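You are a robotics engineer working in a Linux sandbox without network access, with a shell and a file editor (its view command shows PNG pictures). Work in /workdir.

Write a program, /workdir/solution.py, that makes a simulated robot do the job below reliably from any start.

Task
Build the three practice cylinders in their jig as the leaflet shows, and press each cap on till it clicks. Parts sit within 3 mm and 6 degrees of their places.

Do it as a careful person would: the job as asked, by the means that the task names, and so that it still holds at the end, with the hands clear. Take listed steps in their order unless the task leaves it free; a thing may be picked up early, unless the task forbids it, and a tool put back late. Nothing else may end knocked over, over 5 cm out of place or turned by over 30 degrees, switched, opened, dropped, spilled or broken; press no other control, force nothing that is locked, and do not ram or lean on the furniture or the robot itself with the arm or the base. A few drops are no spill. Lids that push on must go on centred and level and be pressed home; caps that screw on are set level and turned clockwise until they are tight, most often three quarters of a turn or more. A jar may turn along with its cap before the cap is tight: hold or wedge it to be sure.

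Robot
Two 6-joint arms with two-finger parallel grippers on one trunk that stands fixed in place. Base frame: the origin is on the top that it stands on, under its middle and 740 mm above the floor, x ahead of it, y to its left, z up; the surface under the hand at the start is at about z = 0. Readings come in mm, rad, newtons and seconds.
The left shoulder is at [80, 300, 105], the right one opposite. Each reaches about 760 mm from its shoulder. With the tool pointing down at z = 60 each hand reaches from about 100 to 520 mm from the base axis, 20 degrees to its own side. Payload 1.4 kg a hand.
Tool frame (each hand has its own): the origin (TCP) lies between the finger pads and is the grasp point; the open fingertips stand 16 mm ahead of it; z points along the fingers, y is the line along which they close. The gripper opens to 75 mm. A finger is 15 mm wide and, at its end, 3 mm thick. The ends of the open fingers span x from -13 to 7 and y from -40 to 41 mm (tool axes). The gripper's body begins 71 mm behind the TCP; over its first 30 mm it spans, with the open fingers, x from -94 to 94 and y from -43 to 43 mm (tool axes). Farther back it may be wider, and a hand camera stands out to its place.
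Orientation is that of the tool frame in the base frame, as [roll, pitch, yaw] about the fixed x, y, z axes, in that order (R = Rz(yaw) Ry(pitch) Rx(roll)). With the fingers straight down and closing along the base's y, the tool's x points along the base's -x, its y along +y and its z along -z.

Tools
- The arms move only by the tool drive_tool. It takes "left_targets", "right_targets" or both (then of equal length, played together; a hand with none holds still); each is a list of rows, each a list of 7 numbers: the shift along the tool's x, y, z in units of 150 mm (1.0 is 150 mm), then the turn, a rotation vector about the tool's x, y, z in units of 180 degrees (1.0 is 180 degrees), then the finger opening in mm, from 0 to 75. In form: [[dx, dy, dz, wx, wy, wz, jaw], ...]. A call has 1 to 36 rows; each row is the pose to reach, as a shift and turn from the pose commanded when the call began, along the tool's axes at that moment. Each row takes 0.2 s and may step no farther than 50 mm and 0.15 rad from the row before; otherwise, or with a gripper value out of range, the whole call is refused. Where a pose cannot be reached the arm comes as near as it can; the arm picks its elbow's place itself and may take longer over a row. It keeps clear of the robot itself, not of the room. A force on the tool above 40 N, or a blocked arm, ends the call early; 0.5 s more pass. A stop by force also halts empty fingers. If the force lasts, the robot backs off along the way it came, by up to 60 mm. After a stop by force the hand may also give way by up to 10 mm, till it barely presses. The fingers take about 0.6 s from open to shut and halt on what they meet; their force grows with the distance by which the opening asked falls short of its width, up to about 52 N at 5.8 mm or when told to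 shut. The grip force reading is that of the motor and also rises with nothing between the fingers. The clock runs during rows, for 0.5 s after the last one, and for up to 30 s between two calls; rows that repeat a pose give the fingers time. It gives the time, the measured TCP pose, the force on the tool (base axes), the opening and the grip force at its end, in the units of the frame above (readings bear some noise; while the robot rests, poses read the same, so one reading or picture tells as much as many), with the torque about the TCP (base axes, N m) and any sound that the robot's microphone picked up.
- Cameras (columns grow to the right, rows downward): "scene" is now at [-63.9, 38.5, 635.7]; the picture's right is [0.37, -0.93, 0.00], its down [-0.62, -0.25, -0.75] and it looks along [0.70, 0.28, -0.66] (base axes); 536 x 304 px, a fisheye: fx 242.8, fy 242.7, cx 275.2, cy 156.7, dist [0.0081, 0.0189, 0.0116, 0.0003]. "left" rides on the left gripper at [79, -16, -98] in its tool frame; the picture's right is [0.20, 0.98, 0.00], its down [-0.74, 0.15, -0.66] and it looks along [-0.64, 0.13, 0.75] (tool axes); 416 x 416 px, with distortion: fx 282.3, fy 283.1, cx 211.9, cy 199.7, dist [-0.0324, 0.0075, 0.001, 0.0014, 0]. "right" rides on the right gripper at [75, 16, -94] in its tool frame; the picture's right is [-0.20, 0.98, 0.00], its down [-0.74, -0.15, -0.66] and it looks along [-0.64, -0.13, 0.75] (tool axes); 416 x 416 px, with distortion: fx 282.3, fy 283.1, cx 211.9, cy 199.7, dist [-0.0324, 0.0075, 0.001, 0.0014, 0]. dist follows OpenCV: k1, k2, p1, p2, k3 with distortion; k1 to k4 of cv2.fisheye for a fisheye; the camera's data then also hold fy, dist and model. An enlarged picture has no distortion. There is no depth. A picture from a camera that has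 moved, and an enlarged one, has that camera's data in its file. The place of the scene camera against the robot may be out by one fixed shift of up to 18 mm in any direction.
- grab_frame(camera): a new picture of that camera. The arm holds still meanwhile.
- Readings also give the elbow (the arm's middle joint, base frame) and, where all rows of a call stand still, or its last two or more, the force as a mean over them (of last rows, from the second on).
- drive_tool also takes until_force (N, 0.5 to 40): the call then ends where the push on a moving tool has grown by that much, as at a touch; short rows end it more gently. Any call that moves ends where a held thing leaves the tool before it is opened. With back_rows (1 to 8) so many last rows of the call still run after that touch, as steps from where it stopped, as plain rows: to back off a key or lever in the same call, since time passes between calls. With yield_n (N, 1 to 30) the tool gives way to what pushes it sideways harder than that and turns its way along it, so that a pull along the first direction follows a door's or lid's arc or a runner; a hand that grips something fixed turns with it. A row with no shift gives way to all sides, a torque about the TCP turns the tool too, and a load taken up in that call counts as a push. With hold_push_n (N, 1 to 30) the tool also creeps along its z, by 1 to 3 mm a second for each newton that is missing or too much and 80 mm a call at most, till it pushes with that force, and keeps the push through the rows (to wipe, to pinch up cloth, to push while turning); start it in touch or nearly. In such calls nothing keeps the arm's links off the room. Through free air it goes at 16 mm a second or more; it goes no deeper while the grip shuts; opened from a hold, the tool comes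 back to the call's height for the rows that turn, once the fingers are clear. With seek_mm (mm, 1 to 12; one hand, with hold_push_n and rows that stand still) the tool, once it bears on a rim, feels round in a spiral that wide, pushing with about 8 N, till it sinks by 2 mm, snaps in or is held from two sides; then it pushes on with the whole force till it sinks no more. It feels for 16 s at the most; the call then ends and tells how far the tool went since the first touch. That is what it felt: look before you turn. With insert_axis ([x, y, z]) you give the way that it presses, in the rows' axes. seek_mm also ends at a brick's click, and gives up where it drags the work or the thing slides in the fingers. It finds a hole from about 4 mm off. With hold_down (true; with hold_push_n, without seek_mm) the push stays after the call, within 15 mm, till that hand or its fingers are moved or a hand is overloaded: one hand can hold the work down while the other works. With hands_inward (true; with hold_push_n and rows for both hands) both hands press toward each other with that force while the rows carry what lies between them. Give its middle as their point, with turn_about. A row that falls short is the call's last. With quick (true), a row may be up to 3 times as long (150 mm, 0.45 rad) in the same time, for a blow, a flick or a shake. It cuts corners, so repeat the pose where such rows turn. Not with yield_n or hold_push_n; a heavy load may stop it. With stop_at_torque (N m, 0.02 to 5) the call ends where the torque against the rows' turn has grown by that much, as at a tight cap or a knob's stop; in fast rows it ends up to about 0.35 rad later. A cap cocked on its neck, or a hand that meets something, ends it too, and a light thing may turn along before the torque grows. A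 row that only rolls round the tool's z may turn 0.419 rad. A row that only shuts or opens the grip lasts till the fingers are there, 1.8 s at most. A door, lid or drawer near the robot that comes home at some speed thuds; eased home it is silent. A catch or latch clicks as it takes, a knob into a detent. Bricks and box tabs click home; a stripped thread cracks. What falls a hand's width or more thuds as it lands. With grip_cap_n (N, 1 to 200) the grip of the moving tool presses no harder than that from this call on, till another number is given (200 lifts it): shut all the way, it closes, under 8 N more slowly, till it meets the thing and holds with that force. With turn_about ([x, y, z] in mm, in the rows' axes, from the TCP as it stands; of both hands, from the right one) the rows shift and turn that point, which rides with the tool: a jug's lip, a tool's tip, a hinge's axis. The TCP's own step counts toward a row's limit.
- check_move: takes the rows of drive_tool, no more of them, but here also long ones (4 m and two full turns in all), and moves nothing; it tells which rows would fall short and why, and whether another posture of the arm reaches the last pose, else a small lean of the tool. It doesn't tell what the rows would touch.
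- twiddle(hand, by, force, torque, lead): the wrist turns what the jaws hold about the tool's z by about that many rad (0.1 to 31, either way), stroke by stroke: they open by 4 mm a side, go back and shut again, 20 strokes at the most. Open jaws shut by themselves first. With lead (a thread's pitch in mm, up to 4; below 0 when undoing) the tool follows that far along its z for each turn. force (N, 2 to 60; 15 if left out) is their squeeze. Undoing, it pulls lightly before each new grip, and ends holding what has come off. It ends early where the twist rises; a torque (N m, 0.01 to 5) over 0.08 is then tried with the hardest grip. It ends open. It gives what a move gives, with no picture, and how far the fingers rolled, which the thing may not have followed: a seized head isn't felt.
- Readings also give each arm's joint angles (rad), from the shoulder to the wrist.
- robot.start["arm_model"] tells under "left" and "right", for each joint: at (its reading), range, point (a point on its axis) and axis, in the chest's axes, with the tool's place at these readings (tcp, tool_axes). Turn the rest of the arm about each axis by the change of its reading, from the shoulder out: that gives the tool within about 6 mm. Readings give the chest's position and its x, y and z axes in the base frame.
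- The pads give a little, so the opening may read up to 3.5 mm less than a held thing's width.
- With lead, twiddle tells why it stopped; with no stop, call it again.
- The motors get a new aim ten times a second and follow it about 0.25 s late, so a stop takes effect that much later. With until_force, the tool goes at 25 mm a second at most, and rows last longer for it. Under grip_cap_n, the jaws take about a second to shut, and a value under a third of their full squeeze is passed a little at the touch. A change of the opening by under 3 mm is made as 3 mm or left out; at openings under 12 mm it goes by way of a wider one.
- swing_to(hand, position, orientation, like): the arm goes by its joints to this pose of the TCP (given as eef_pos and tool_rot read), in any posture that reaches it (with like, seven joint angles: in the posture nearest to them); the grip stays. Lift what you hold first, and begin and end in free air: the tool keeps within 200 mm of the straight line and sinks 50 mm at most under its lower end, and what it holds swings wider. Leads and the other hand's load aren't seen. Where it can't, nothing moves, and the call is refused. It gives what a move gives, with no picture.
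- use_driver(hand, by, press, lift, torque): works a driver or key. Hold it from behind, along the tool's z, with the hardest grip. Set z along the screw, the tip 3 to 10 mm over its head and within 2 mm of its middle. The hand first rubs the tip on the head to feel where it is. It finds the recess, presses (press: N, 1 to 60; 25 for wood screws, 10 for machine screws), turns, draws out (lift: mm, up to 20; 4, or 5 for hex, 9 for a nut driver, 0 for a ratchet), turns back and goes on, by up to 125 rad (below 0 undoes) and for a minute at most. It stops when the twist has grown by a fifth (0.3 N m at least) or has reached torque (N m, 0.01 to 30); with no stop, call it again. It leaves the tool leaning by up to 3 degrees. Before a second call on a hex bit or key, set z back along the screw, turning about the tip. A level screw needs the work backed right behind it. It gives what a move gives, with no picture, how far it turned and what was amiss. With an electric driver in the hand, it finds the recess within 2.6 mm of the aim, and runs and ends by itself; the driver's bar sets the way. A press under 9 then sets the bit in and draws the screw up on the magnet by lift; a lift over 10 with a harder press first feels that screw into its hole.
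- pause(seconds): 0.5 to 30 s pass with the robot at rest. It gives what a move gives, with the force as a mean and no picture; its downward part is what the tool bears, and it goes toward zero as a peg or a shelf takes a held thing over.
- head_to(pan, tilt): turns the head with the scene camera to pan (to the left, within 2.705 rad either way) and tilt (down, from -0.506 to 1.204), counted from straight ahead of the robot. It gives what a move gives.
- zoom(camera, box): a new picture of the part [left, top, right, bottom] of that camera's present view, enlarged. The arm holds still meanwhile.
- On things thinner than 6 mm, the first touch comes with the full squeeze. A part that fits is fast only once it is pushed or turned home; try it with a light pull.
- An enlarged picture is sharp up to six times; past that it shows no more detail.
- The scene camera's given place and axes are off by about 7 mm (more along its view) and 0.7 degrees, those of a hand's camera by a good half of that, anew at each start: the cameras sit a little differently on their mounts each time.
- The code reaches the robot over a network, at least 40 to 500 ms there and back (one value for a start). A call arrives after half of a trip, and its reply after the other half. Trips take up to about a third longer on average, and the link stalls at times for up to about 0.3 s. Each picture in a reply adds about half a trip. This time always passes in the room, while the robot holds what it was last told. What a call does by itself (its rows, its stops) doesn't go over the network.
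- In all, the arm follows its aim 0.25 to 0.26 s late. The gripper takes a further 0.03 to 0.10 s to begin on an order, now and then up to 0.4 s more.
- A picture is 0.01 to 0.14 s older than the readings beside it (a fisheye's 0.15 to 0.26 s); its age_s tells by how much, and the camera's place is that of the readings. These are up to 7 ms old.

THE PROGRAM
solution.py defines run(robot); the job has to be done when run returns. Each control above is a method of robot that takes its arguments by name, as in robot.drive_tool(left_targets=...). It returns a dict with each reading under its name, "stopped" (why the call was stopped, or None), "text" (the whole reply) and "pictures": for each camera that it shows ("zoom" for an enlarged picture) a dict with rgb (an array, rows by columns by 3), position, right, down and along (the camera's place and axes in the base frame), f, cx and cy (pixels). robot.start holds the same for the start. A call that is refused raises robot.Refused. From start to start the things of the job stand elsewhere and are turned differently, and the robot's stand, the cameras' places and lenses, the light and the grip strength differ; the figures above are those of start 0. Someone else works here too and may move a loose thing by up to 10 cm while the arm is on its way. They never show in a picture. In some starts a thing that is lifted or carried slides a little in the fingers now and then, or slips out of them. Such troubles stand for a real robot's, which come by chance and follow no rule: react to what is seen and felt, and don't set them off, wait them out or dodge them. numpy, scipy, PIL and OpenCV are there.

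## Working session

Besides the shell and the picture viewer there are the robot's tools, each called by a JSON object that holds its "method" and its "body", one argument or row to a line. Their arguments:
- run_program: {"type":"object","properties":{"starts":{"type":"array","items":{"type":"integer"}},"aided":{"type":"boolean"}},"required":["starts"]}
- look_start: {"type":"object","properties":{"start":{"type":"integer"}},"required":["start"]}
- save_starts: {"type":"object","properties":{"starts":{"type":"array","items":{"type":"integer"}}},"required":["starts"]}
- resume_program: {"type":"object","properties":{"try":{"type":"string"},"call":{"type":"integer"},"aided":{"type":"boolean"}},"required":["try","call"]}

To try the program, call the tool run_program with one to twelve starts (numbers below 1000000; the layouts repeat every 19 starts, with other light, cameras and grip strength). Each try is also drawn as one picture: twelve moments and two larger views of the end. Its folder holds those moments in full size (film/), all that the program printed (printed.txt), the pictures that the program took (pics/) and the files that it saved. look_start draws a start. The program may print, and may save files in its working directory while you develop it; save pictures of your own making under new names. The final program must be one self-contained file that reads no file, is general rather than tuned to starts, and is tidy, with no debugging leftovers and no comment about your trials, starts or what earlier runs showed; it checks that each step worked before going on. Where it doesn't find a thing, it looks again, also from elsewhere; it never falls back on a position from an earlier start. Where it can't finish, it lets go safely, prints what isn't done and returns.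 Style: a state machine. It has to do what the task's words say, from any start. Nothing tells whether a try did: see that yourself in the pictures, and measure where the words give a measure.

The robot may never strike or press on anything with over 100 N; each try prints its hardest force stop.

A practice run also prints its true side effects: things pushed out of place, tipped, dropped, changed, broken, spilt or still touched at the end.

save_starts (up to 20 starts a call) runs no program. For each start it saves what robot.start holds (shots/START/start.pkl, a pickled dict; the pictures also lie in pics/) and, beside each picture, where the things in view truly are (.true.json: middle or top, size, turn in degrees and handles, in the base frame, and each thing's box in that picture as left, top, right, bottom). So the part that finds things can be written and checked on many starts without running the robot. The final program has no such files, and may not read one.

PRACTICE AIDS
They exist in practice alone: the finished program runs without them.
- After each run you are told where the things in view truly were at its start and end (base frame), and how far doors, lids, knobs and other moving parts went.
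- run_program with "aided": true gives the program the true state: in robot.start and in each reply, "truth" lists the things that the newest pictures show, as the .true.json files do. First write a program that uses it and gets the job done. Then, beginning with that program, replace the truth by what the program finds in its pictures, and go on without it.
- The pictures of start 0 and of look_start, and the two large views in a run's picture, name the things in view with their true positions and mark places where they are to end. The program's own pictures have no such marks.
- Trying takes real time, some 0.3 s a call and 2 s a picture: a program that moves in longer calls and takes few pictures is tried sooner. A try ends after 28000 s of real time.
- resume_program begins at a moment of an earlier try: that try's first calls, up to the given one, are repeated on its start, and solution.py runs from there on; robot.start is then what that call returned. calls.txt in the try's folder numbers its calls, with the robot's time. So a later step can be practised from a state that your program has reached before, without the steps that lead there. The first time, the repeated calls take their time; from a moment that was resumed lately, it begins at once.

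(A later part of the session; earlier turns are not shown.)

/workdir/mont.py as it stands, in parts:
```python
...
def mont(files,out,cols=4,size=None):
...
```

View /workdir/pics/m.png

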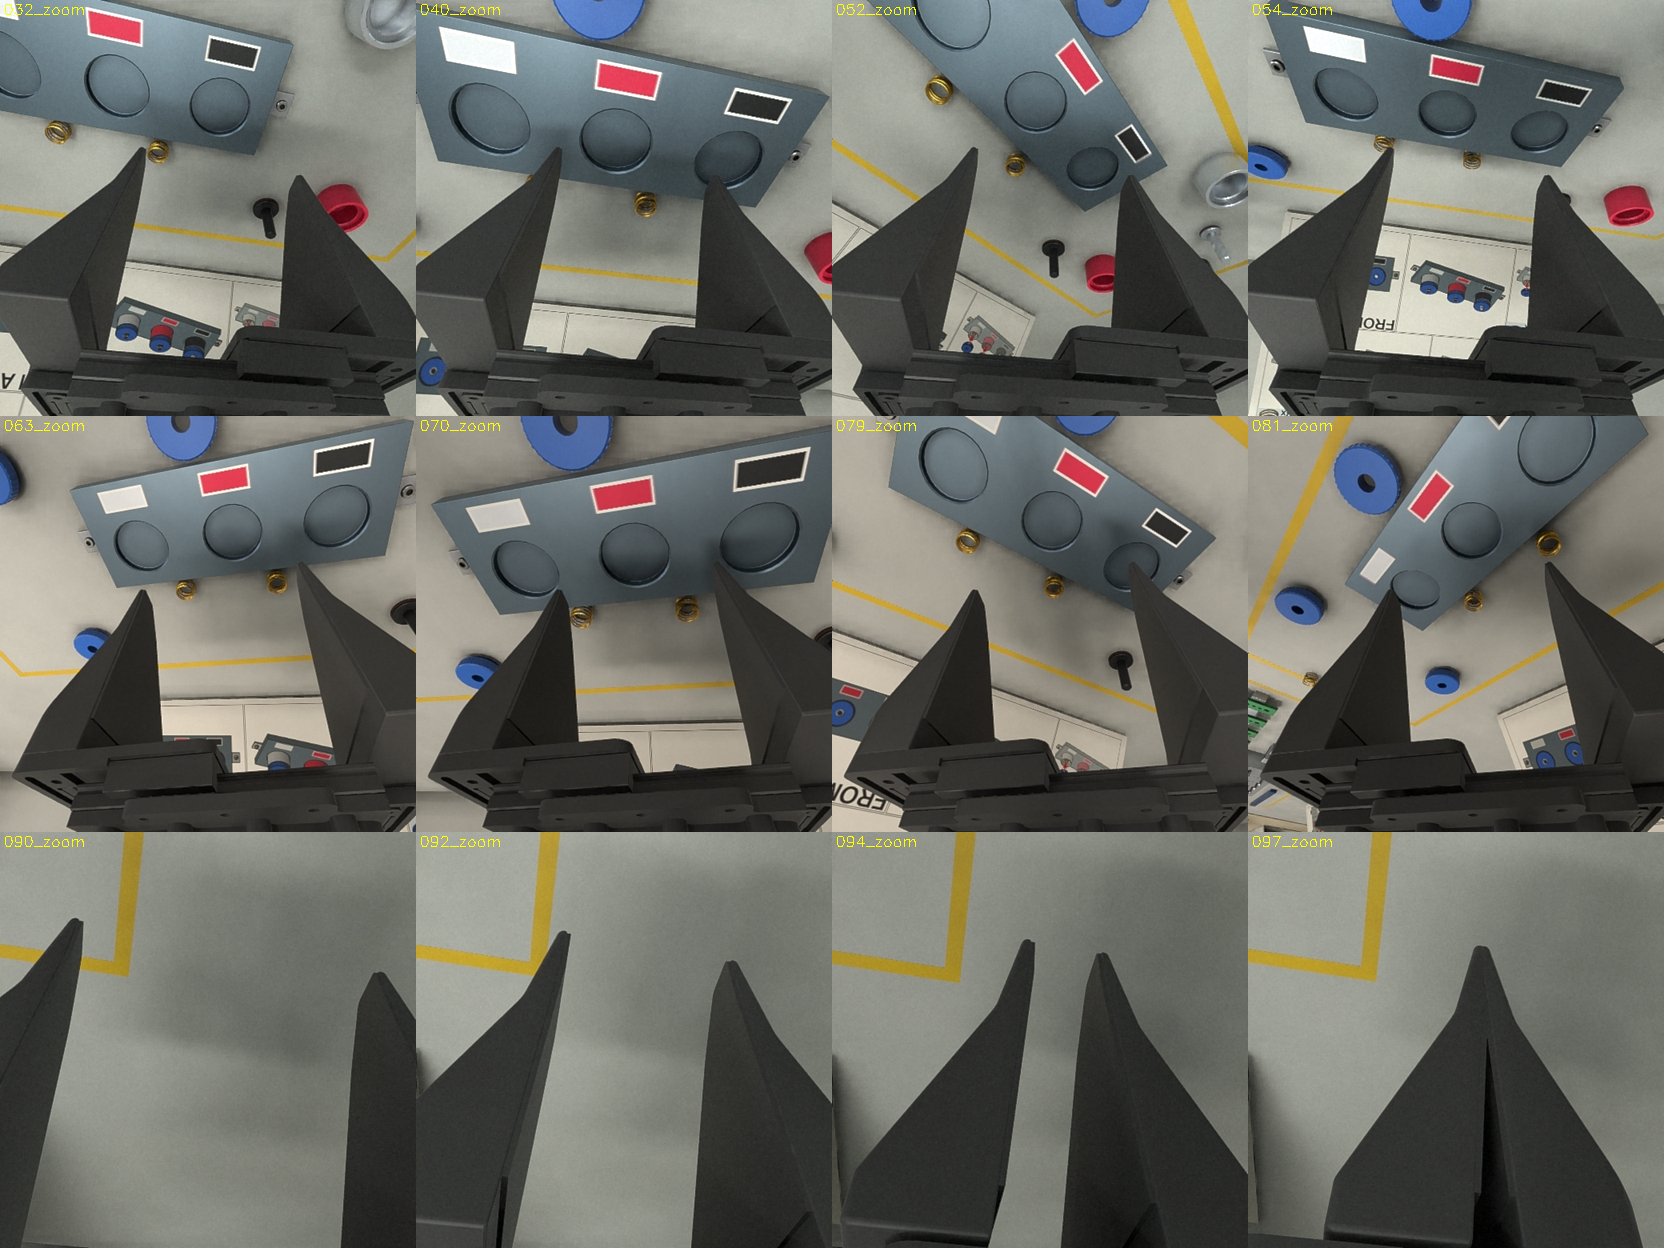

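```bash
mkdir -p /workdir/dev; cd /workdir; cat > dev/meas.py <<'E'
import numpy as np,cv2,pickle
from scipy.spatial.transform import Rotation as Rot
from scipy.optimize import least_squares
np.set_printoptions(precision=2,suppress=True,linewidth=170)
def pose(R=np.eye(3),p=(0,0,0)):
    T=np.eye(4);T[:3,:3]=R;T[:3,3]=p;return T
inv=np.linalg.inv
def camT(p): return pose(np.array([p['right'],p['down'],p['along']]).T,p['position'])
def toolT(r,s): return pose(Rot.from_euler('xyz',r[s+'_tool_rot']).as_matrix(),r[s+'_eef_pos'])
def proj(p,T,X):
    Y=X@T[:3,:3].T+T[:3,3];return Y[:,:2]/Y[:,2:]*p['f']+[p['cx'],p['cy']]
def step(T,x): return T@pose(Rot.from_rotvec(x[3:6]).as_matrix(),x[:3])
def seg(a,b,n):
    a,b=np.array(a,float),np.array(b,float);t=(np.arange(n)+.5)/n
    return a+t[:,None]*(b-a),np.tile((b-a)/np.linalg.norm(b-a),(n,1))
def circ(c,r,n):
    a=(np.arange(n)+.37)*2*np.pi/n
    return np.array(c)+r*np.c_[np.cos(a),np.sin(a),0*a],np.c_[-np.sin(a),np.cos(a),0*a]
def rect(x0,x1,y0,y1,z,d=3):
    c=[(x0,y0,z),(x1,y0,z),(x1,y1,z),(x0,y1,z)]
    return [seg(c[i],c[(i+1)%4],d[i%2]) for i in range(4)]
def search(p,T,X,D,L,sig=0.7,thr=3):
    img=cv2.GaussianBlur(p['rgb'].astype(np.float32),(0,0),sig)
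    u=proj(p,T,X);t=proj(p,T,X+D*.1)-u;t/=np.linalg.norm(t,axis=1)[:,None];n=np.c_[-t[:,1],t[:,0]]
    s=np.arange(-L-1,L+1.01,0.5);prof=0
    for k in (-1.5,0,1.5):
        q=(u[:,None]+s[None,:,None]*n[:,None]+k*t[:,None]).astype(np.float32)
        prof=prof+cv2.remap(img,q[...,0],q[...,1],cv2.INTER_CUBIC,borderMode=cv2.BORDER_REPLICATE)/3
    g=np.linalg.norm(prof[:,2:]-prof[:,:-2],axis=2)/3**.5;s=s[1:-1]
    pk=(g[:,1:-1]>=g[:,2:])&(g[:,1:-1]>g[:,:-2])&(g[:,1:-1]>thr)
    sc=pk*np.sqrt(g[:,1:-1])*np.exp(-.5*(s[1:-1]/(L*.6))**2)
    j=sc.argmax(1)+1;i=np.arange(len(X));a,b,c=g[i,j-1],g[i,j],g[i,j+1]
    off=s[j]+0.5*0.5*(a-c)/(a-2*b+c-1e-9)
    h=p['rgb'].shape[0];ok=(sc.max(1)>0)&(u>2).all(1)&(u<h-3).all(1)
    return u+off[:,None]*n,n,ok,b
E
cat > dev/fitjig.py <<'E'
from meas import *
log=pickle.load(open('../runs/005_start1/log.pkl','rb'))
V=[(s,r,p['pictures']['zoom']) for t,s,r,p in log if t=='jig']
names='xn xf yh lx0 lx1 lyh bx byy rp h'.split()
d=np.array([-46,32,105,-42.5,-27.3,16.3,1.7,1.7,21,12.])
def model(d,eye):
    xn,xf,yh,a,b,c,bx,by,rp,h=d
    P=rect(xn,xf,-yh,yh,0,(20,50))
    for y in (70,0,-70):
        P+=rect(a,b,y-c,y+c,0,(6,12))
        if y>=0:P+=rect(a+bx,b-bx,y-c+by,y+c-by,0,(5,10))
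        P.append(circ((0,y,0),rp,40))
    P.append(seg((xn,-yh,-h),(xn,yh,-h),50))
    return np.vstack([q[0] for q in P]),np.vstack([q[1] for q in P])
def label_init(p,T):
    im=p['rgb'].astype(float);m=((im[...,0]-im[...,1]>80)&(im[...,0]-im[...,2]>60)).astype(np.uint8)
    n,l,st,ce=cv2.connectedComponentsWithStats(m);u=proj(p,T,np.array([[-35,0,0.]]))[0]
    k=1+np.argmin(np.linalg.norm(ce[1:]-u,axis=1)+1000*(st[1:,4]<100));a=np.r_[(u-[p['cx'],p['cy']])/p['f'],1];b=np.r_[(ce[k]-[p['cx'],p['cy']])/p['f'],1]
    w=np.cross(a/np.linalg.norm(a),b/np.linalg.norm(b));return pose(Rot.from_rotvec(w).as_matrix())@T
J=pose(p=(334,-34,12))
Ts=[label_init(p,inv(camT(p))@J) for s,r,p in V]
def fmask(p):
    im=p['rgb'].astype(float);m=((im.max(2)<85)&(im[...,2]-im[...,0]<8)).astype(np.uint8)
    n,l=cv2.connectedComponents(m);m=(l==l[400,208]).astype(np.uint8);return cv2.dilate(m,np.ones((9,9),np.uint8))
M=[fmask(p) for s,r,p in V]
def obs(k,L):
    p=V[k][2];X,D=model(d,None);q,n,ok,b=search(p,Ts[k],X,D,L,sig=max(.6,L/8))
    qi=np.clip(q.round().astype(int),0,415);ok&=M[k][qi[:,1],qi[:,0]]==0
    if inv(Ts[k])[0,3]>-55: ok[-50:]=False
    return q,n,ok
for L in (14,14,10,10,7,7,5,5,3,3,2):
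    X,_=model(d,None)
    for k in range(len(V)):
        q,n,ok=obs(k,L);p=V[k][2]
        x=least_squares(lambda x:((proj(p,step(Ts[k],x),X)-q)*n).sum(1)[ok],np.zeros(6),loss='cauchy',f_scale=L/5,x_scale=[1,1,1,.01,.01,.01]).x
        Ts[k]=step(Ts[k],x)
for it in range(3):
    O=[obs(k,2) for k in range(len(V))]
    def res(x):
        X,_=model(d+x[:10],None);o=[]
        for k,(q,n,ok) in enumerate(O):
            p=dict(V[k][2]);p['f']*=1+x[10+(V[k][0]=='right')]/100
            o.append(((proj(p,step(Ts[k],x[12+6*k:18+6*k]*[1,1,1,.01,.01,.01]),X)-q)*n).sum(1)[ok])
        return np.concatenate(o)
    s=least_squares(res,np.zeros(12+6*len(V)),loss='cauchy',f_scale=.3,max_nfev=12);x=s.x
    d=d+x[:10];Ts=[step(T,x[12+6*k:18+6*k]*[1,1,1,.01,.01,.01]) for k,T in enumerate(Ts)]
    print(dict(zip(names,d.round(2).tolist())),'f%',x[10:12],np.median(abs(s.fun)))
ims=[]
for k,(s,r,p) in enumerate(V):
    W=camT(p)@Ts[k];C=J@inv(Ts[k]);tool=C@inv(camT(p))@toolT(r,s)
    print(s,np.array(r[s+'_eef_pos']),'jig',W[:3,3],np.degrees(Rot.from_matrix(W[:3,:3]).as_rotvec()),'tcp err',tool[:3,3]-r[s+'_eef_pos'])
    im=cv2.resize(p['rgb'][...,::-1],None,fx=2,fy=2)
    for u in proj(p,Ts[k],model(d,None)[0]): cv2.circle(im,(int(u[0]*2+1),int(u[1]*2+1)),1,(0,255,0),-1)
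    ims.append(im[:500])
cv2.imwrite('../pics/m.png',np.vstack([np.hstack([ims[4],ims[10]]),np.hstack([ims[16],ims[21]])]))
pickle.dump((V,Ts),open('jigfit.pkl','wb'))
E
cd dev; time python3 fitjig.py; python3 -c "
from meas import *
for s in range(0,19,3):
    d=pickle.load(open(f'../shots/{s}/start.pkl','rb'))
    for h in ('left','right'):
        T=inv(toolT(d,h))@camT(d['pictures'][h]);print(h,T[:3,3],np.degrees(Rot.from_matrix(T[:3,:3]).as_rotvec()),end=' ')
    print()
"
```

```text
{'xn': -46.79, 'xf': 32.71, 'yh': 104.73, 'lx0': -42.19, 'lx1': -27.95, 'lyh': 15.99, 'bx': 1.58, 'byy': 1.53, 'rp': 20.68, 'h': 12.12} f% [-0.19 -0.07] 0.1426143624873797
{'xn': -47.08, 'xf': 33.08, 'yh': 104.84, 'lx0': -42.43, 'lx1': -28.14, 'lyh': 15.99, 'bx': 1.59, 'byy': 1.53, 'rp': 20.76, 'h': 11.8} f% [0.69 0.5 ] 0.10290727801326909
{'xn': -47.15, 'xf': 33.26, 'yh': 105.11, 'lx0': -42.54, 'lx1': -28.23, 'lyh': 15.98, 'bx': 1.6, 'byy': 1.5, 'rp': 20.83, 'h': 11.88} f% [0.17 0.12] 0.11099547908471516
left [331.7  30.  102.2] jig [330.83 -35.89  12.4 ] [0.03 1.52 0.86] tcp err [ 1.77  1.93 -0.43]
left [330.3 -29.3  99.2] jig [329.56 -36.11  12.81] [-0.19  1.51  0.84] tcp err [ 2.26  1.82 -0.8 ]
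left [329.7 -33.2  98.5] jig [328.23 -37.15  12.92] [-0.21  1.45  0.65] tcp err [ 3.64  2.84 -0.89]
left [328.8 -30.4  98.1] jig [330.68 -35.85  13.48] [-0.29  1.34  0.94] tcp err [ 1.43  1.47 -1.52]
left [329.8 -29.6  59.5] jig [330.68 -36.25  13.92] [-0.33  1.38  0.9 ] tcp err [ 2.33  2.01 -1.92]
left [330.3 -30.  102. ] jig [329.58 -35.94  13.06] [-0.15  1.45  0.8 ] tcp err [ 2.25  1.72 -1.05]
left [333.7 -29.2 101.5] jig [330.52 -35.94  13.19] [-0.21  1.37  0.87] tcp err [ 1.47  1.58 -1.11]
left [331.7 -30.2 100. ] jig [328.65 -36.78  12.91] [-0.15  1.5   0.68] tcp err [ 3.14  2.54 -0.84]
left [329.3 -30.   99. ] jig [329.33 -36.49  13.08] [-0.16  1.39  0.6 ] tcp err [ 2.65  2.27 -1.08]
left [329.3 -29.2  98.8] jig [328.98 -37.78  12.86] [-0.29  1.56  0.96] tcp err [ 2.82  3.36 -0.84]
left [299.6 -29.4  99.8] jig [330.83 -37.18  13.4 ] [-0.45  1.07  0.72] tcp err [ 1.67  2.91 -1.94]
left [355.9 -29.7 113.6] jig [380.38  69.37  86.9 ] [ 32.62 -14.69   9.41] tcp err [-45.88 -67.47 -20.6 ]
right [335.1  35.5  98. ] jig [326.82 -26.22  10.86] [ 3.37  0.79 -1.26] tcp err [ 4.58 -2.61 -2.55]
right [326.  -35.4 103.2] jig [329.09 -26.01  13.03] [ 3.22  0.33 -1.2 ] tcp err [ 4.52 -2.98 -0.66]
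right [330.5 -90.  100.4] jig [331.93 -26.38  14.93] [ 2.88  0.1  -1.21] tcp err [ 3.22 -3.27  0.16]
right [330.  -30.2  98.9] jig [329.19 -25.84  12.96] [ 3.22  0.45 -1.27] tcp err [ 4.18 -3.32 -0.84]
right [329.  -30.4  61.7] jig [328.7  -27.27  12.63] [ 3.3   0.42 -1.31] tcp err [ 4.97 -3.9  -0.53]
right [329.9 -30.5  97.9] jig [329.67 -26.48  12.75] [ 3.26  0.44 -1.38] tcp err [ 3.71 -2.68 -0.66]
right [358.6 -28.9 100.9] jig [330.37 -25.71  12.25] [ 3.38  0.33 -1.27] tcp err [ 3.13 -2.43 -0.07]
right [330.8 -31.2  98.6] jig [329.43 -25.3   13.2 ] [ 3.31  0.32 -1.28] tcp err [ 4.17 -3.73 -1.  ]
right [331.4 -28.5 101.5] jig [324.97 -25.54  12.05] [ 3.18  0.47 -1.12] tcp err [ 8.3  -3.37  0.02]
right [329.2 -30.1  99.1] jig [333.67 -27.11  13.59] [ 3.33  0.19 -1.44] tcp err [ 0.07 -2.03 -1.58]
right [299.1 -29.7 100.9] jig [328.66 -23.28  15.12] [ 3.91  0.48 -0.85] tcp err [ 4.67 -5.31 -3.12]
right [378.2 -26.9 118.2] jig [456.33  -2.38 118.02] [ 23.62 -76.93   8.31] tcp err [-58.74  -3.43 -25.69]
left [ 78.49 -15.11 -97.55] [-34.24 -28.    74.86] right [ 75.3   15.61 -93.1 ] [-29.42 -36.27  96.98] 
left [ 77.9  -16.21 -97.44] [-34.35 -27.94  74.74] right [ 78.58  16.32 -97.13] [-29.51 -36.11  96.81] 
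left [ 79.18 -15.78 -97.47] [-34.42 -27.92  74.68] right [ 78.95  16.17 -96.91] [-29.47 -36.15  96.87] 
left [ 79.29 -15.91 -97.64] [-34.33 -27.91  74.7 ] right [ 78.8   16.3  -97.18] [-29.46 -36.16  96.79] 
left [ 78.08 -16.52 -97.43] [-34.37 -28.    74.61] right [ 78.43  16.22 -97.18] [-29.6  -36.23  96.79] 
left [ 77.77 -15.69 -97.63] [-34.15 -27.97  74.65] right [ 78.67  16.16 -97.11] [-29.41 -36.28  96.78] 
left [ 79.   -16.4  -97.51] [-34.29 -27.89  74.75] right [ 78.46  16.01 -97.01] [-29.45 -36.25  96.76] 
real	0m21.116s
user	0m28.353s
sys	0m0.559s
```

View /workdir/pics/m.png

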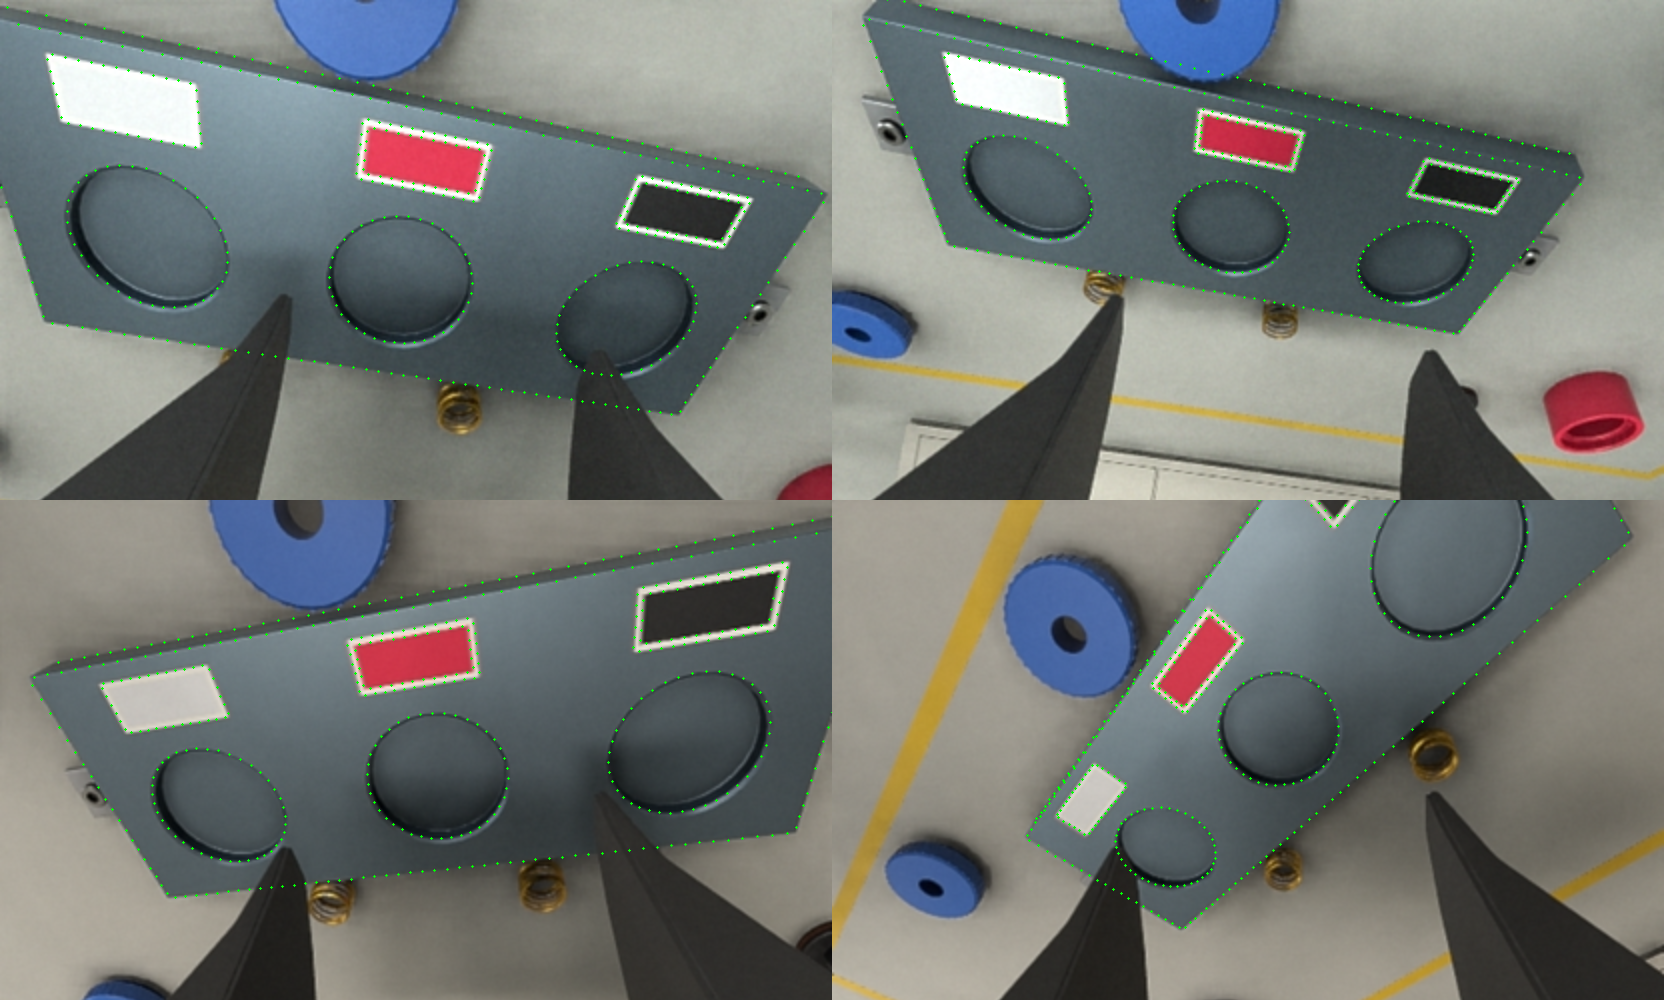

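```bash
cd /workdir/dev; cat > fitfing.py <<'E'
from meas import *
log=pickle.load(open('../runs/005_start1/log.pkl','rb'))
V=[(s,r,p['pictures']['zoom']) for t,s,r,p in log if t.startswith('fing')]
def contour(p):
    g=cv2.GaussianBlur(p['rgb'].astype(np.float32).mean(2),(0,0),.6);big=cv2.resize(g,None,fx=4,fy=4,interpolation=cv2.INTER_CUBIC)
    bg=cv2.resize(cv2.dilate(g,np.ones((7,7))),None,fx=4,fy=4);fg=cv2.resize(cv2.erode(g,np.ones((7,7))),None,fx=4,fy=4)
    m=np.where(bg-fg>35,big<(bg+fg)/2,big<75).astype(np.uint8)
    cs=cv2.findContours(m,cv2.RETR_EXTERNAL,cv2.CHAIN_APPROX_NONE)[0]
    c=np.vstack([c[:,0] for c in cs if len(c)>400]).astype(float);return (c+.5)/4-.5
Cs=[]
for s,r,p in V:
    c=contour(p);top=c[:,1].min();c=c[(c[:,1]<top+190)&(c[:,0]>3)&(c[:,0]<412)][::4];Cs.append(c)
    print(s,r[s+'_grip_width'],len(c))
def verts(d):
    t,x2,x3,x4,y4,z4,x5,y5,t2,x6=d
    # tip block and tapering body (convex pieces)
    a=[(6,0,16),(6,t,16),(x2,0,16),(x2,t,16),(x4,0,z4),(x4,y4,z4),(x2+(x3-x2)*(16-z4)/46,0,z4)]
    b=[(x4,0,z4),(x4,y4,z4),a[-1],(x5,y5,-40),(x5,0,-40),(x2+(x3-x2)*56/46,0,-40)]
    return np.array(a,float),np.array(b,float)
def sdist(P,c):
    h=P[cv2.convexHull(P.astype(np.float32),returnPoints=False)[:,0]]
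    e=np.roll(h,-1,0)-h;L=np.linalg.norm(e,axis=1)+1e-9;t=np.clip(((c[:,None]-h)*e).sum(2)/L**2,0,1)
    dist=np.linalg.norm(c[:,None]-h-t[...,None]*e,axis=2).min(1)
    cr=e[:,0]*(c[:,None,1]-h[:,1])-e[:,1]*(c[:,None,0]-h[:,0]);ins=(cr>=0).all(1)|(cr<=0).all(1)
    return np.where(ins,-dist,dist)
def res(x,draw=None):
    o=[]
    for (s,r,p),c in zip(V,Cs):
        k=10+6*(s=='right');M=inv(toolT(r,s))@camT(p);M[:3,3]+=x[k:k+3];M[:3,:3]=Rot.from_rotvec(np.radians(x[k+3:k+6])).as_matrix()@M[:3,:3];T=inv(M);w=r[s+'_grip_width']/2;D=[]
        im=p['rgb'][...,::-1].copy()
        for sg in (1,-1):
            for v in verts(x[:10]):
                u=proj(p,T,(v+[0,w,0])*[1,sg,1]);D.append(sdist(u,c))
                cv2.polylines(im,[(cv2.convexHull(u.astype(np.float32))*16).astype(np.int32)],True,(0,255,0),1,cv2.LINE_AA,4)
        if draw is not None: draw.append(im)
        o.append(np.min(D,0))
    return np.concatenate(o+[x[[13,14,15,19,20,21]]*10,x[[8,9]]])
x=np.r_[2,-2,-30,7,5,-8,8,22,0,0,np.zeros(12)]
for fs in (5,1,.3):
    s=least_squares(res,x,loss='soft_l1' if fs>1 else 'cauchy',f_scale=fs,max_nfev=40);x=s.x;print(x,np.median(abs(s.fun)))
D=[];res(x,D);cv2.imwrite('../pics/m.png',np.vstack([np.hstack(D[:4]),np.hstack(D[4:])])[:, :])
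E
time python3 fitfing.py
```

```text
left 75.0 466
left 40.0 506
left 16.0 840
left 0.0 487
right 75.0 475
right 40.0 1300
right 16.0 1328
right 0.0 1160
[  0.46  15.79 -46.62 -57.03  14.64 -37.84  21.84 137.54  -0.    -0.    22.54   4.99  44.19  -4.59 -33.7    8.05  34.64  23.84  24.94  22.14 -28.51  -6.74] 8.930103106043763
[  0.23  12.67 -63.32 -78.61  15.44 -39.21  -0.44 234.91  -0.    -0.    15.48   9.18  39.82  -3.01 -32.38   9.23  15.31  36.5   25.79  23.56 -28.63  -2.14] 8.727138431299652
[  0.08  12.44 -63.15 -78.32  15.63 -39.23  -0.74 234.91  -0.    -0.    15.34   9.39  39.91  -3.03 -32.42   9.31  15.58  36.71  25.98  23.5  -28.82  -2.05] 8.707603276639514
real	0m47.667s
user	0m57.213s
sys	0m0.300s
```

View /workdir/pics/m.png

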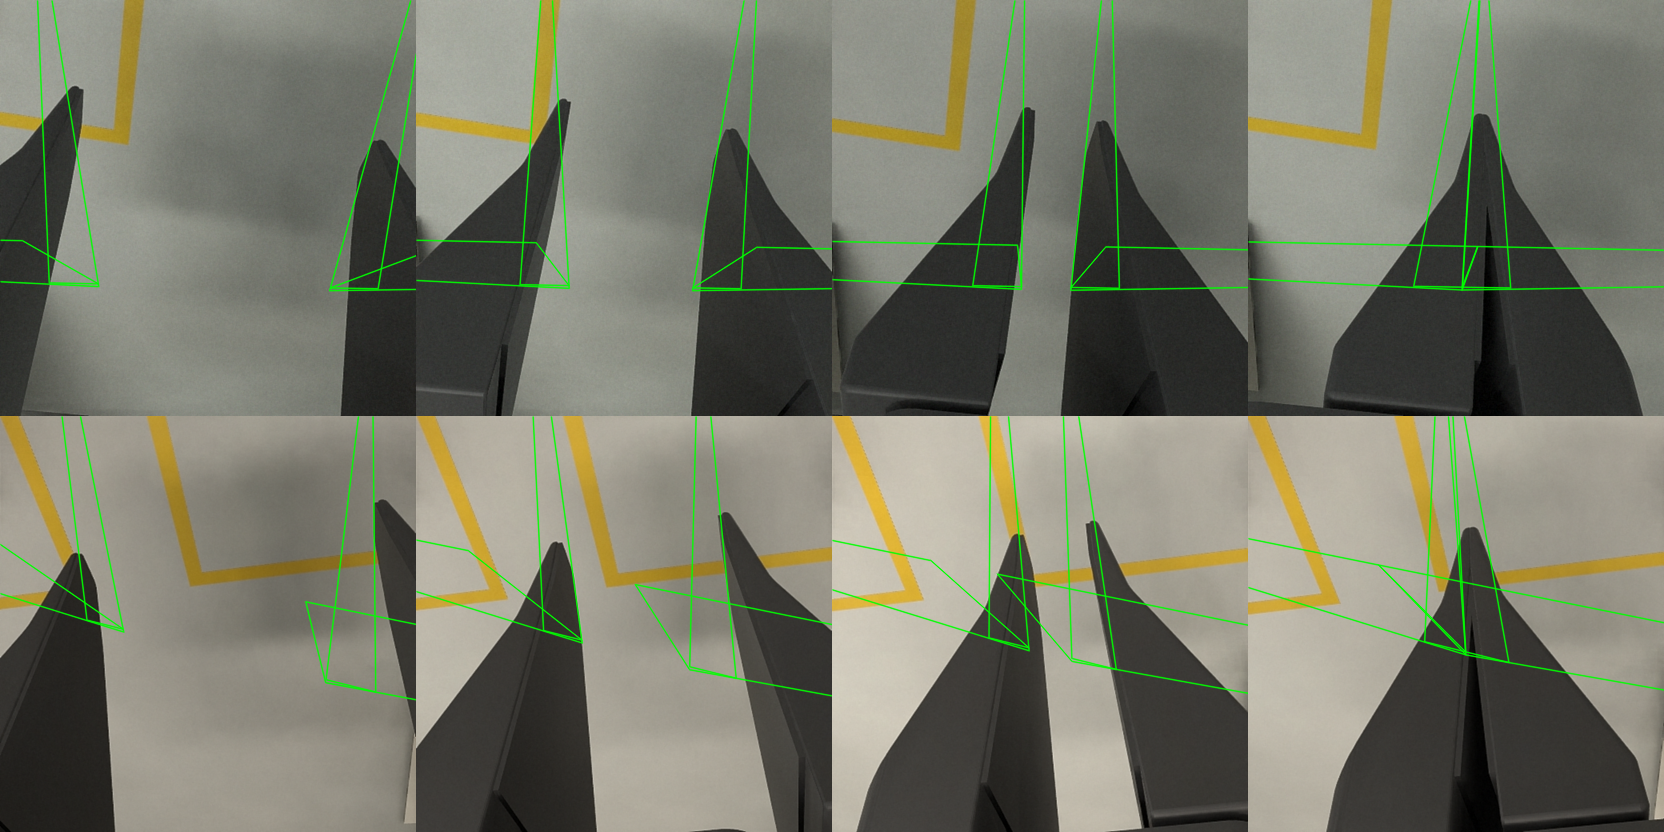

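```bash
cd /workdir/dev; python3 - <<'E'
s=open('fitfing.py').read()
s=s.replace("m=np.where(bg-fg>35,big<(bg+fg)/2,big<75).astype(np.uint8)","m=((big<(bg+fg)/2)&(fg<72)&(bg>90)|(big<72)).astype(np.uint8)")
s=s.replace("for fs in (5,1,.3):","""for s_,k in (('left',10),('right',16)):
    rows=[]
    for (s,r,p),c in zip(V,Cs):
        if s!=s_ or r[s+'_grip_width']<30: continue
        mid=c[:,0].mean()
        for sg,h in ((-1,c[c[:,0]<mid]),(1,c[c[:,0]>mid])):
            rows.append((r,p,sg,h[h[:,1].argmin()]))
    def f(y):
        o=[]
        for r,p,sg,u in rows:
            M=inv(toolT(r,s_))@camT(p);M[:3,3]+=y
            o.append(proj(p,inv(M),np.array([[6,sg*(r[s_+'_grip_width']/2+1),16]]))[0]-u)
        return np.concatenate(o)
    q=least_squares(f,np.zeros(3));print(q.x,q.fun);x[k:k+3]=q.x
for fs in (2,1,.3):""")
open('fitfing.py','w').write(s)
E
time python3 fitfing.py
```

```text
left 75.0 466
left 40.0 719
left 16.0 840
left 0.0 477
right 75.0 475
right 40.0 899
right 16.0 752
right 0.0 390
[-3.71 -3.97  3.08] [-0.43  0.24  0.16 -0.04  0.62  0.08 -0.35 -0.3 ]
[-2.89 -4.5   2.37] [-0.28  0.09  0.84 -0.69  0.93  0.43 -1.48  0.22]
[  -0.     -5.04   -5.7    40.88   15.27  -25.6  -105.3   151.14    0.     -0.     50.73   -1.14   68.7     1.46  -38.53    0.82   50.39   -5.6    69.1    -0.37  -38.26
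   -0.39] 2.3346153075845093
[   0.39   -6.8    -6.87   37.24   16.02  -24.95 -102.25  159.4     0.     -0.     49.14   -1.62   69.58    1.02  -38.29    0.81   50.7    -5.98   71.87   -0.57  -39.4
   -0.59] 2.097693763060365
[  0.4   -7.53  -7.14  35.08  16.29 -24.87  49.09 148.74   0.     0.    48.64  -2.1   69.7    0.92 -38.31   0.63  50.42  -5.87  71.95  -0.76 -39.47  -0.46] 2.0385810967399918
real	0m39.187s
user	0m47.397s
sys	0m0.216s
```

View /workdir/pics/m.png

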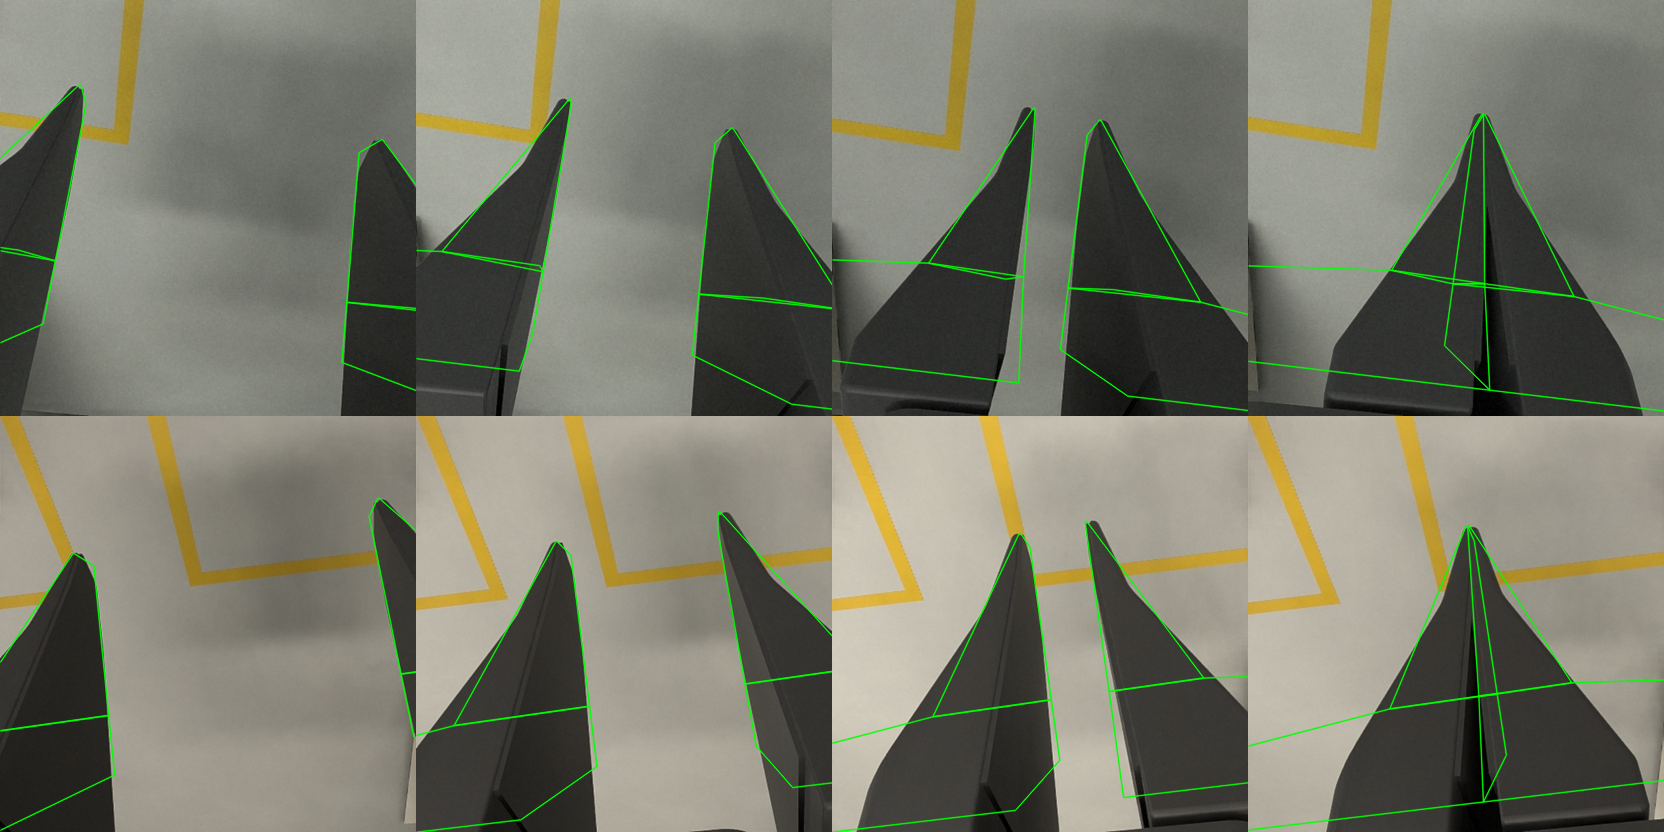

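```bash
cd /workdir/dev; python3 - <<'E'
s=open('fitfing.py').read()
s=s.replace("np.radians(x[k+3:k+6])","np.radians(x[k+3:k+6]*[1,0,1])").replace("top+190","top+130")
s=s.replace("(x5,0,-40),(x2+(x3-x2)*56/46,0,-40)]","(x5,t2,-40),(x2+(x3-x2)*56/46,x6,-40)]")
s=s.replace("x=np.r_[2,-2,-30,7,5,-8,8,22,0,0,np.zeros(12)]","x=np.r_[2,-2,-30,7,5,-8,8,18,2,2,np.zeros(12)]").replace("x[[8,9]]])","(x[[8,9]]-2)*.3])")
s=s.replace("for fs in (2,1,.3):","print(np.median(abs(res(x))))\nfor fs in (1,.5,.3):").replace("max_nfev=40","max_nfev=25")
open('fitfing.py','w').write(s)
E
time python3 fitfing.py | tail -7
```

```text
right 0.0 269
[-3.73 -3.95  3.12] [-0.54  0.23  0.15 -0.03  0.78  0.08 -0.38 -0.3 ]
[-2.76 -4.37  2.14] [-0.39  0.03  0.05 -0.63  0.69  0.39 -0.34  0.24]
1.9454813212493143
[  2.72  -5.36 -43.05   8.38   6.5  -13.99  11.46  15.1    2.71   0.66  -1.72  -1.1    0.09   1.21   0.     0.77  -0.63  -6.17  -0.78  -0.64  -0.    -0.6 ] 0.6828760836600021
[  2.69  -5.27 -44.09   7.66   6.83 -13.52  11.5   14.98   2.    -1.01  -1.78  -1.16   0.08   1.17  -0.     0.78  -0.59  -6.17  -0.82  -0.65   0.    -0.59] 0.5676821640770775
[  2.7   -5.21 -44.64   7.6    6.86 -13.5   11.42  15.     2.    -1.28  -1.8   -1.22   0.06   1.16   0.     0.75  -0.58  -6.12  -0.84  -0.65  -0.    -0.55] 0.5606511060971455
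real	0m15.257s
user	0m19.200s
sys	0m0.184s
```

View /workdir/pics/m.png

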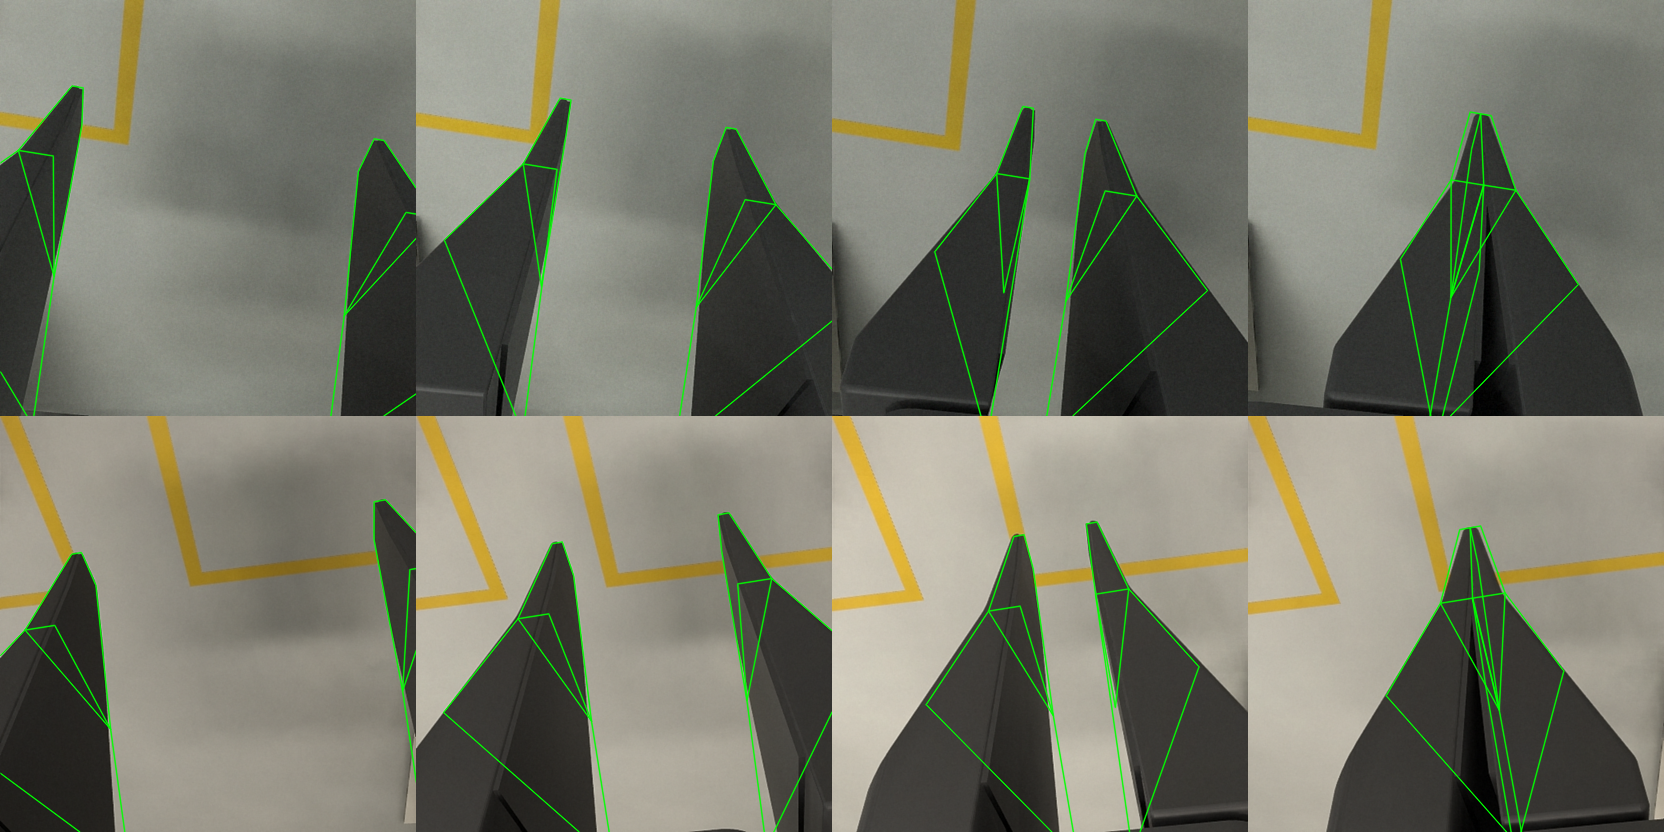

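```bash
cd /workdir/dev; cat > fitparts.py <<'E'
from meas import *
log=pickle.load(open('../runs/006_start1/log.pkl','rb'))
P={t:(s,p['pictures']['zoom']) for t,s,r,p in log}
def hidden(X,eye,solids,eps=.12):
    d=eye-X;out=np.zeros(len(X),bool);a=(d[:,:2]**2).sum(1);b=(d[:,:2]*X[:,:2]).sum(1);c=(X[:,:2]**2).sum(1)
    for ri,ro,z0,z1 in solids:
        t0=np.clip((z0+eps-X[:,2])/d[:,2],0,1);t1=np.clip((z1-eps-X[:,2])/d[:,2],0,1)
        tm=np.clip(-b/a,t0,t1);f=lambda t:a*t*t+2*b*t+c
        out|=(t1>t0)&(f(tm)<(ro-eps)**2)&(np.maximum(f(t0),f(t1))>(ri+eps)**2*(ri>0))
    return out
def housing(d):
    c,rr,cr,zr,rb,cb,zf,c0,H=d
    return [(20-c,H),(20,H-c),(rr+cr,H),(rr,H-cr),(rr,zr),(rb+cb,zr),(rb,zr-cb),(rb,zf),(20,c0)],[(20,c0,H-c)],[(rb,20,c0,zr-cb),(rr,20,zr,H-c),(rr+cr,20-c,zr,H),(rb+cb,20,c0,zr)]
def piston(R):
    def m(d):
        h,c,r,cr,c0,s0,s1,H=d
        return [(R-c,h),(R,h-c),(R,c0),(R,s0),(R,s1),(r,h),(r,H-cr),(r-cr,H)],[(r,h,H-cr)],[(0,R,c0,h-c),(0,R-c,0,h),(0,r,h,H-cr),(0,r-cr,h,H)]
    return m
def cap(d):
    R,c,z0,rh,rp,H,zp=d
    return [(20-c,H),(R,H-c),(R,z0),(rh,H),(rh,0),(rp,zp)],[(R,z0,H-c)],[(rh,R,z0,H-c),(rh,20-c,z0,H),(rh,rp,0,z0)]
def pts(m,eye):
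    C,S,sol=m;Q=[circ((0,0,z),r,int(20+4*r0)) for (r,z),r0 in zip(C,R0)]
    az=np.arctan2(eye[1],eye[0])
    for r,z0,z1 in S:
        for sg in (1,-1):
            a=az+sg*np.arccos(r/np.hypot(*eye[:2]));Q.append(seg((r*np.cos(a),r*np.sin(a),z0),(r*np.cos(a),r*np.sin(a),z1),25))
    return np.vstack([q[0] for q in Q]),np.vstack([q[1] for q in Q])
ims=[]
for tags,mod,d,xy in ((('red','red_low'),housing,[.8,17,.7,21,13,1,4,.3,26],(404,159)),(('black',),housing,[.8,17,.7,21,10.5,1,4,.3,26],(324,235)),(('silver',),housing,[.8,17,.7,21,13,1,4,.3,26],(255,108)),
     (('lp','lp_low'),piston(12.5),[5,.6,5,1.2,.4,1.7,3.3,38],(427,96)),(('sp','sp_low'),piston(10),[5,.6,5,1.2,.4,1.7,3.3,38],(286,181)),(('cap','cap_low','cap_top'),cap,[20.2,1,4.5,5.5,16.5,13.5,.5],(433,-202))):
    d=np.array(d,float);d0=d.copy();R0=[c[0] for c in mod(d)[0]];Ts=[];H=mod(d)[0][0][1] if mod is housing or mod is cap else 38
    for t in tags:
        s,p=P[t];W=pose(Rot.from_rotvec(np.radians([-.2,1.4,0] if s=='left' else [3,0,0])).as_matrix(),(*xy,0));T=inv(camT(p))@W
        g=cv2.GaussianBlur(p['rgb'].astype(np.float32),(0,0),1.5);gx=cv2.Sobel(g,-1,1,0)/8;gy=cv2.Sobel(g,-1,0,1)/8
        mid=T[:3,:3]@[0,0,H/2]+T[:3,3];ray=np.array([(208-p['cx'])/p['f'],(208-p['cy'])/p['f'],1]);T[:3,3]+=ray*mid[2]-mid
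        best=(-1,)
        for sc in np.arange(.93,1.07,.01):
            T1=T.copy();T1[:3,3]+=ray*mid[2]*(sc-1);eye=inv(T1)[:3,3];X,D=pts(mod(d),eye);k=~hidden(X,eye,mod(d)[2]);X,D=X[k],D[k]
            u=proj(p,T1,X);tt=proj(p,T1,X+.1*D)-u;tt/=np.linalg.norm(tt,axis=1)[:,None]
            sh=np.mgrid[-24:25:2,-24:25:2].reshape(2,-1).T;q=np.clip((u[None]+sh[:,None]).round().astype(int),0,415)
            v=np.linalg.norm(gx[q[...,1],q[...,0]]*-tt[:,1,None]+gy[q[...,1],q[...,0]]*tt[:,0,None],axis=2);v=np.sqrt(v).mean(1)
            if v.max()>best[0]:T2=T1.copy();T2[:2,3]+=sh[v.argmax()]/p['f']*mid[2];best=(v.max(),T2)
        Ts.append(best[1])
    for L in (6,5,4,4,3,3,2,2):
        O=[]
        for t,T in zip(tags,Ts):
            eye=inv(T)[:3,3];X,D=pts(mod(d),eye);q,n,ok,b=search(P[t][1],T,X,D,L,sig=1,thr=1.);O.append((q,n,ok&~hidden(X,eye,mod(d)[2]),eye))
        def res(x):
            o=[((proj(P[t][1],step(T,np.r_[x[5*k:5*k+5]*[1,1,1,.01,.01],0]),pts(mod(x[-len(d):]),eye)[0])-q)*n).sum(1)[ok] for k,(t,T,(q,n,ok,eye)) in enumerate(zip(tags,Ts,O))]
            return np.concatenate(o+[(x[-len(d):]-d0)*(1 if L<6 else 30)])
        s=least_squares(res,np.r_[np.zeros(5*len(tags)),d],loss='soft_l1',f_scale=.5,max_nfev=20);x=s.x;d=x[-len(d):]
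        Ts=[step(T,np.r_[x[5*k:5*k+5]*[1,1,1,.01,.01],0]) for k,T in enumerate(Ts)]
    print(tags,d,np.median(abs(s.fun)))
    for t,T in zip(tags,Ts):
        p=P[t][1];W=camT(p)@T;print('   ',t,W[:3,3]-[*xy,0],np.degrees(W[:2,2]))
        im=p['rgb'][...,::-1].copy();eye=inv(T)[:3,3];X,D=pts(mod(d),eye)
        for u in proj(p,T,X[~hidden(X,eye,mod(d)[2])]): cv2.circle(im,(int(u[0]+.5),int(u[1]+.5)),1,(0,255,0),-1)
        ims.append(im)
import sys;sys.path.append('..');from mont import mont
mont(ims,'../pics/m.png',4)
E
time python3 fitparts.py
```

```text
('red', 'red_low') [ 0.39 16.75  0.82 21.07 12.94  1.04  3.08  0.68 26.07] 0.15249239782136687
    red [-1.64  3.75  0.35] [ 0.13 -0.14]
    red_low [-0.76  5.44 -0.75] [0.06 0.22]
('black',) [ 0.38 16.76  0.83 21.05 10.46  1.04  3.07  0.78 26.04] 0.18820068163732334
    black [-1.36  4.65 -0.02] [ 0.4 -0.3]
('silver',) [ 0.44 16.73  0.82 21.02 12.94  1.02  3.01  0.99 26.02] 0.15272701345786172
    silver [-1.71  4.38  0.97] [ 0.42 -0.12]
('lp', 'lp_low') [ 5.68  0.43  4.94  1.21  0.53  1.46  2.53 38.11] 0.46062079500075037
    lp [-3.41  3.58  1.46] [-0.4  -0.26]
    lp_low [-3.44  5.34  1.7 ] [-1.52  0.08]
('sp', 'sp_low') [ 5.55  0.53  4.95  1.2   0.52  1.61  3.33 37.2 ] 0.19789035079811457
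    sp [-3.05  3.99  2.95] [ 0.31 -0.26]
    sp_low [-3.36  3.73  2.45] [0.22 0.18]
('cap', 'cap_low', 'cap_top') [20.17  0.95  3.87  5.55 16.5  12.41  0.  ] 0.4118437589537577
    cap [ 0.5   6.06 -0.48] [-1.07 -1.72]
    cap_low [1.81 6.42 6.59] [-1.71 -2.35]
    cap_top [ 1.71  6.82 -1.74] [-2.02 -1.79]
real	0m8.538s
user	0m10.935s
sys	0m0.283s
```

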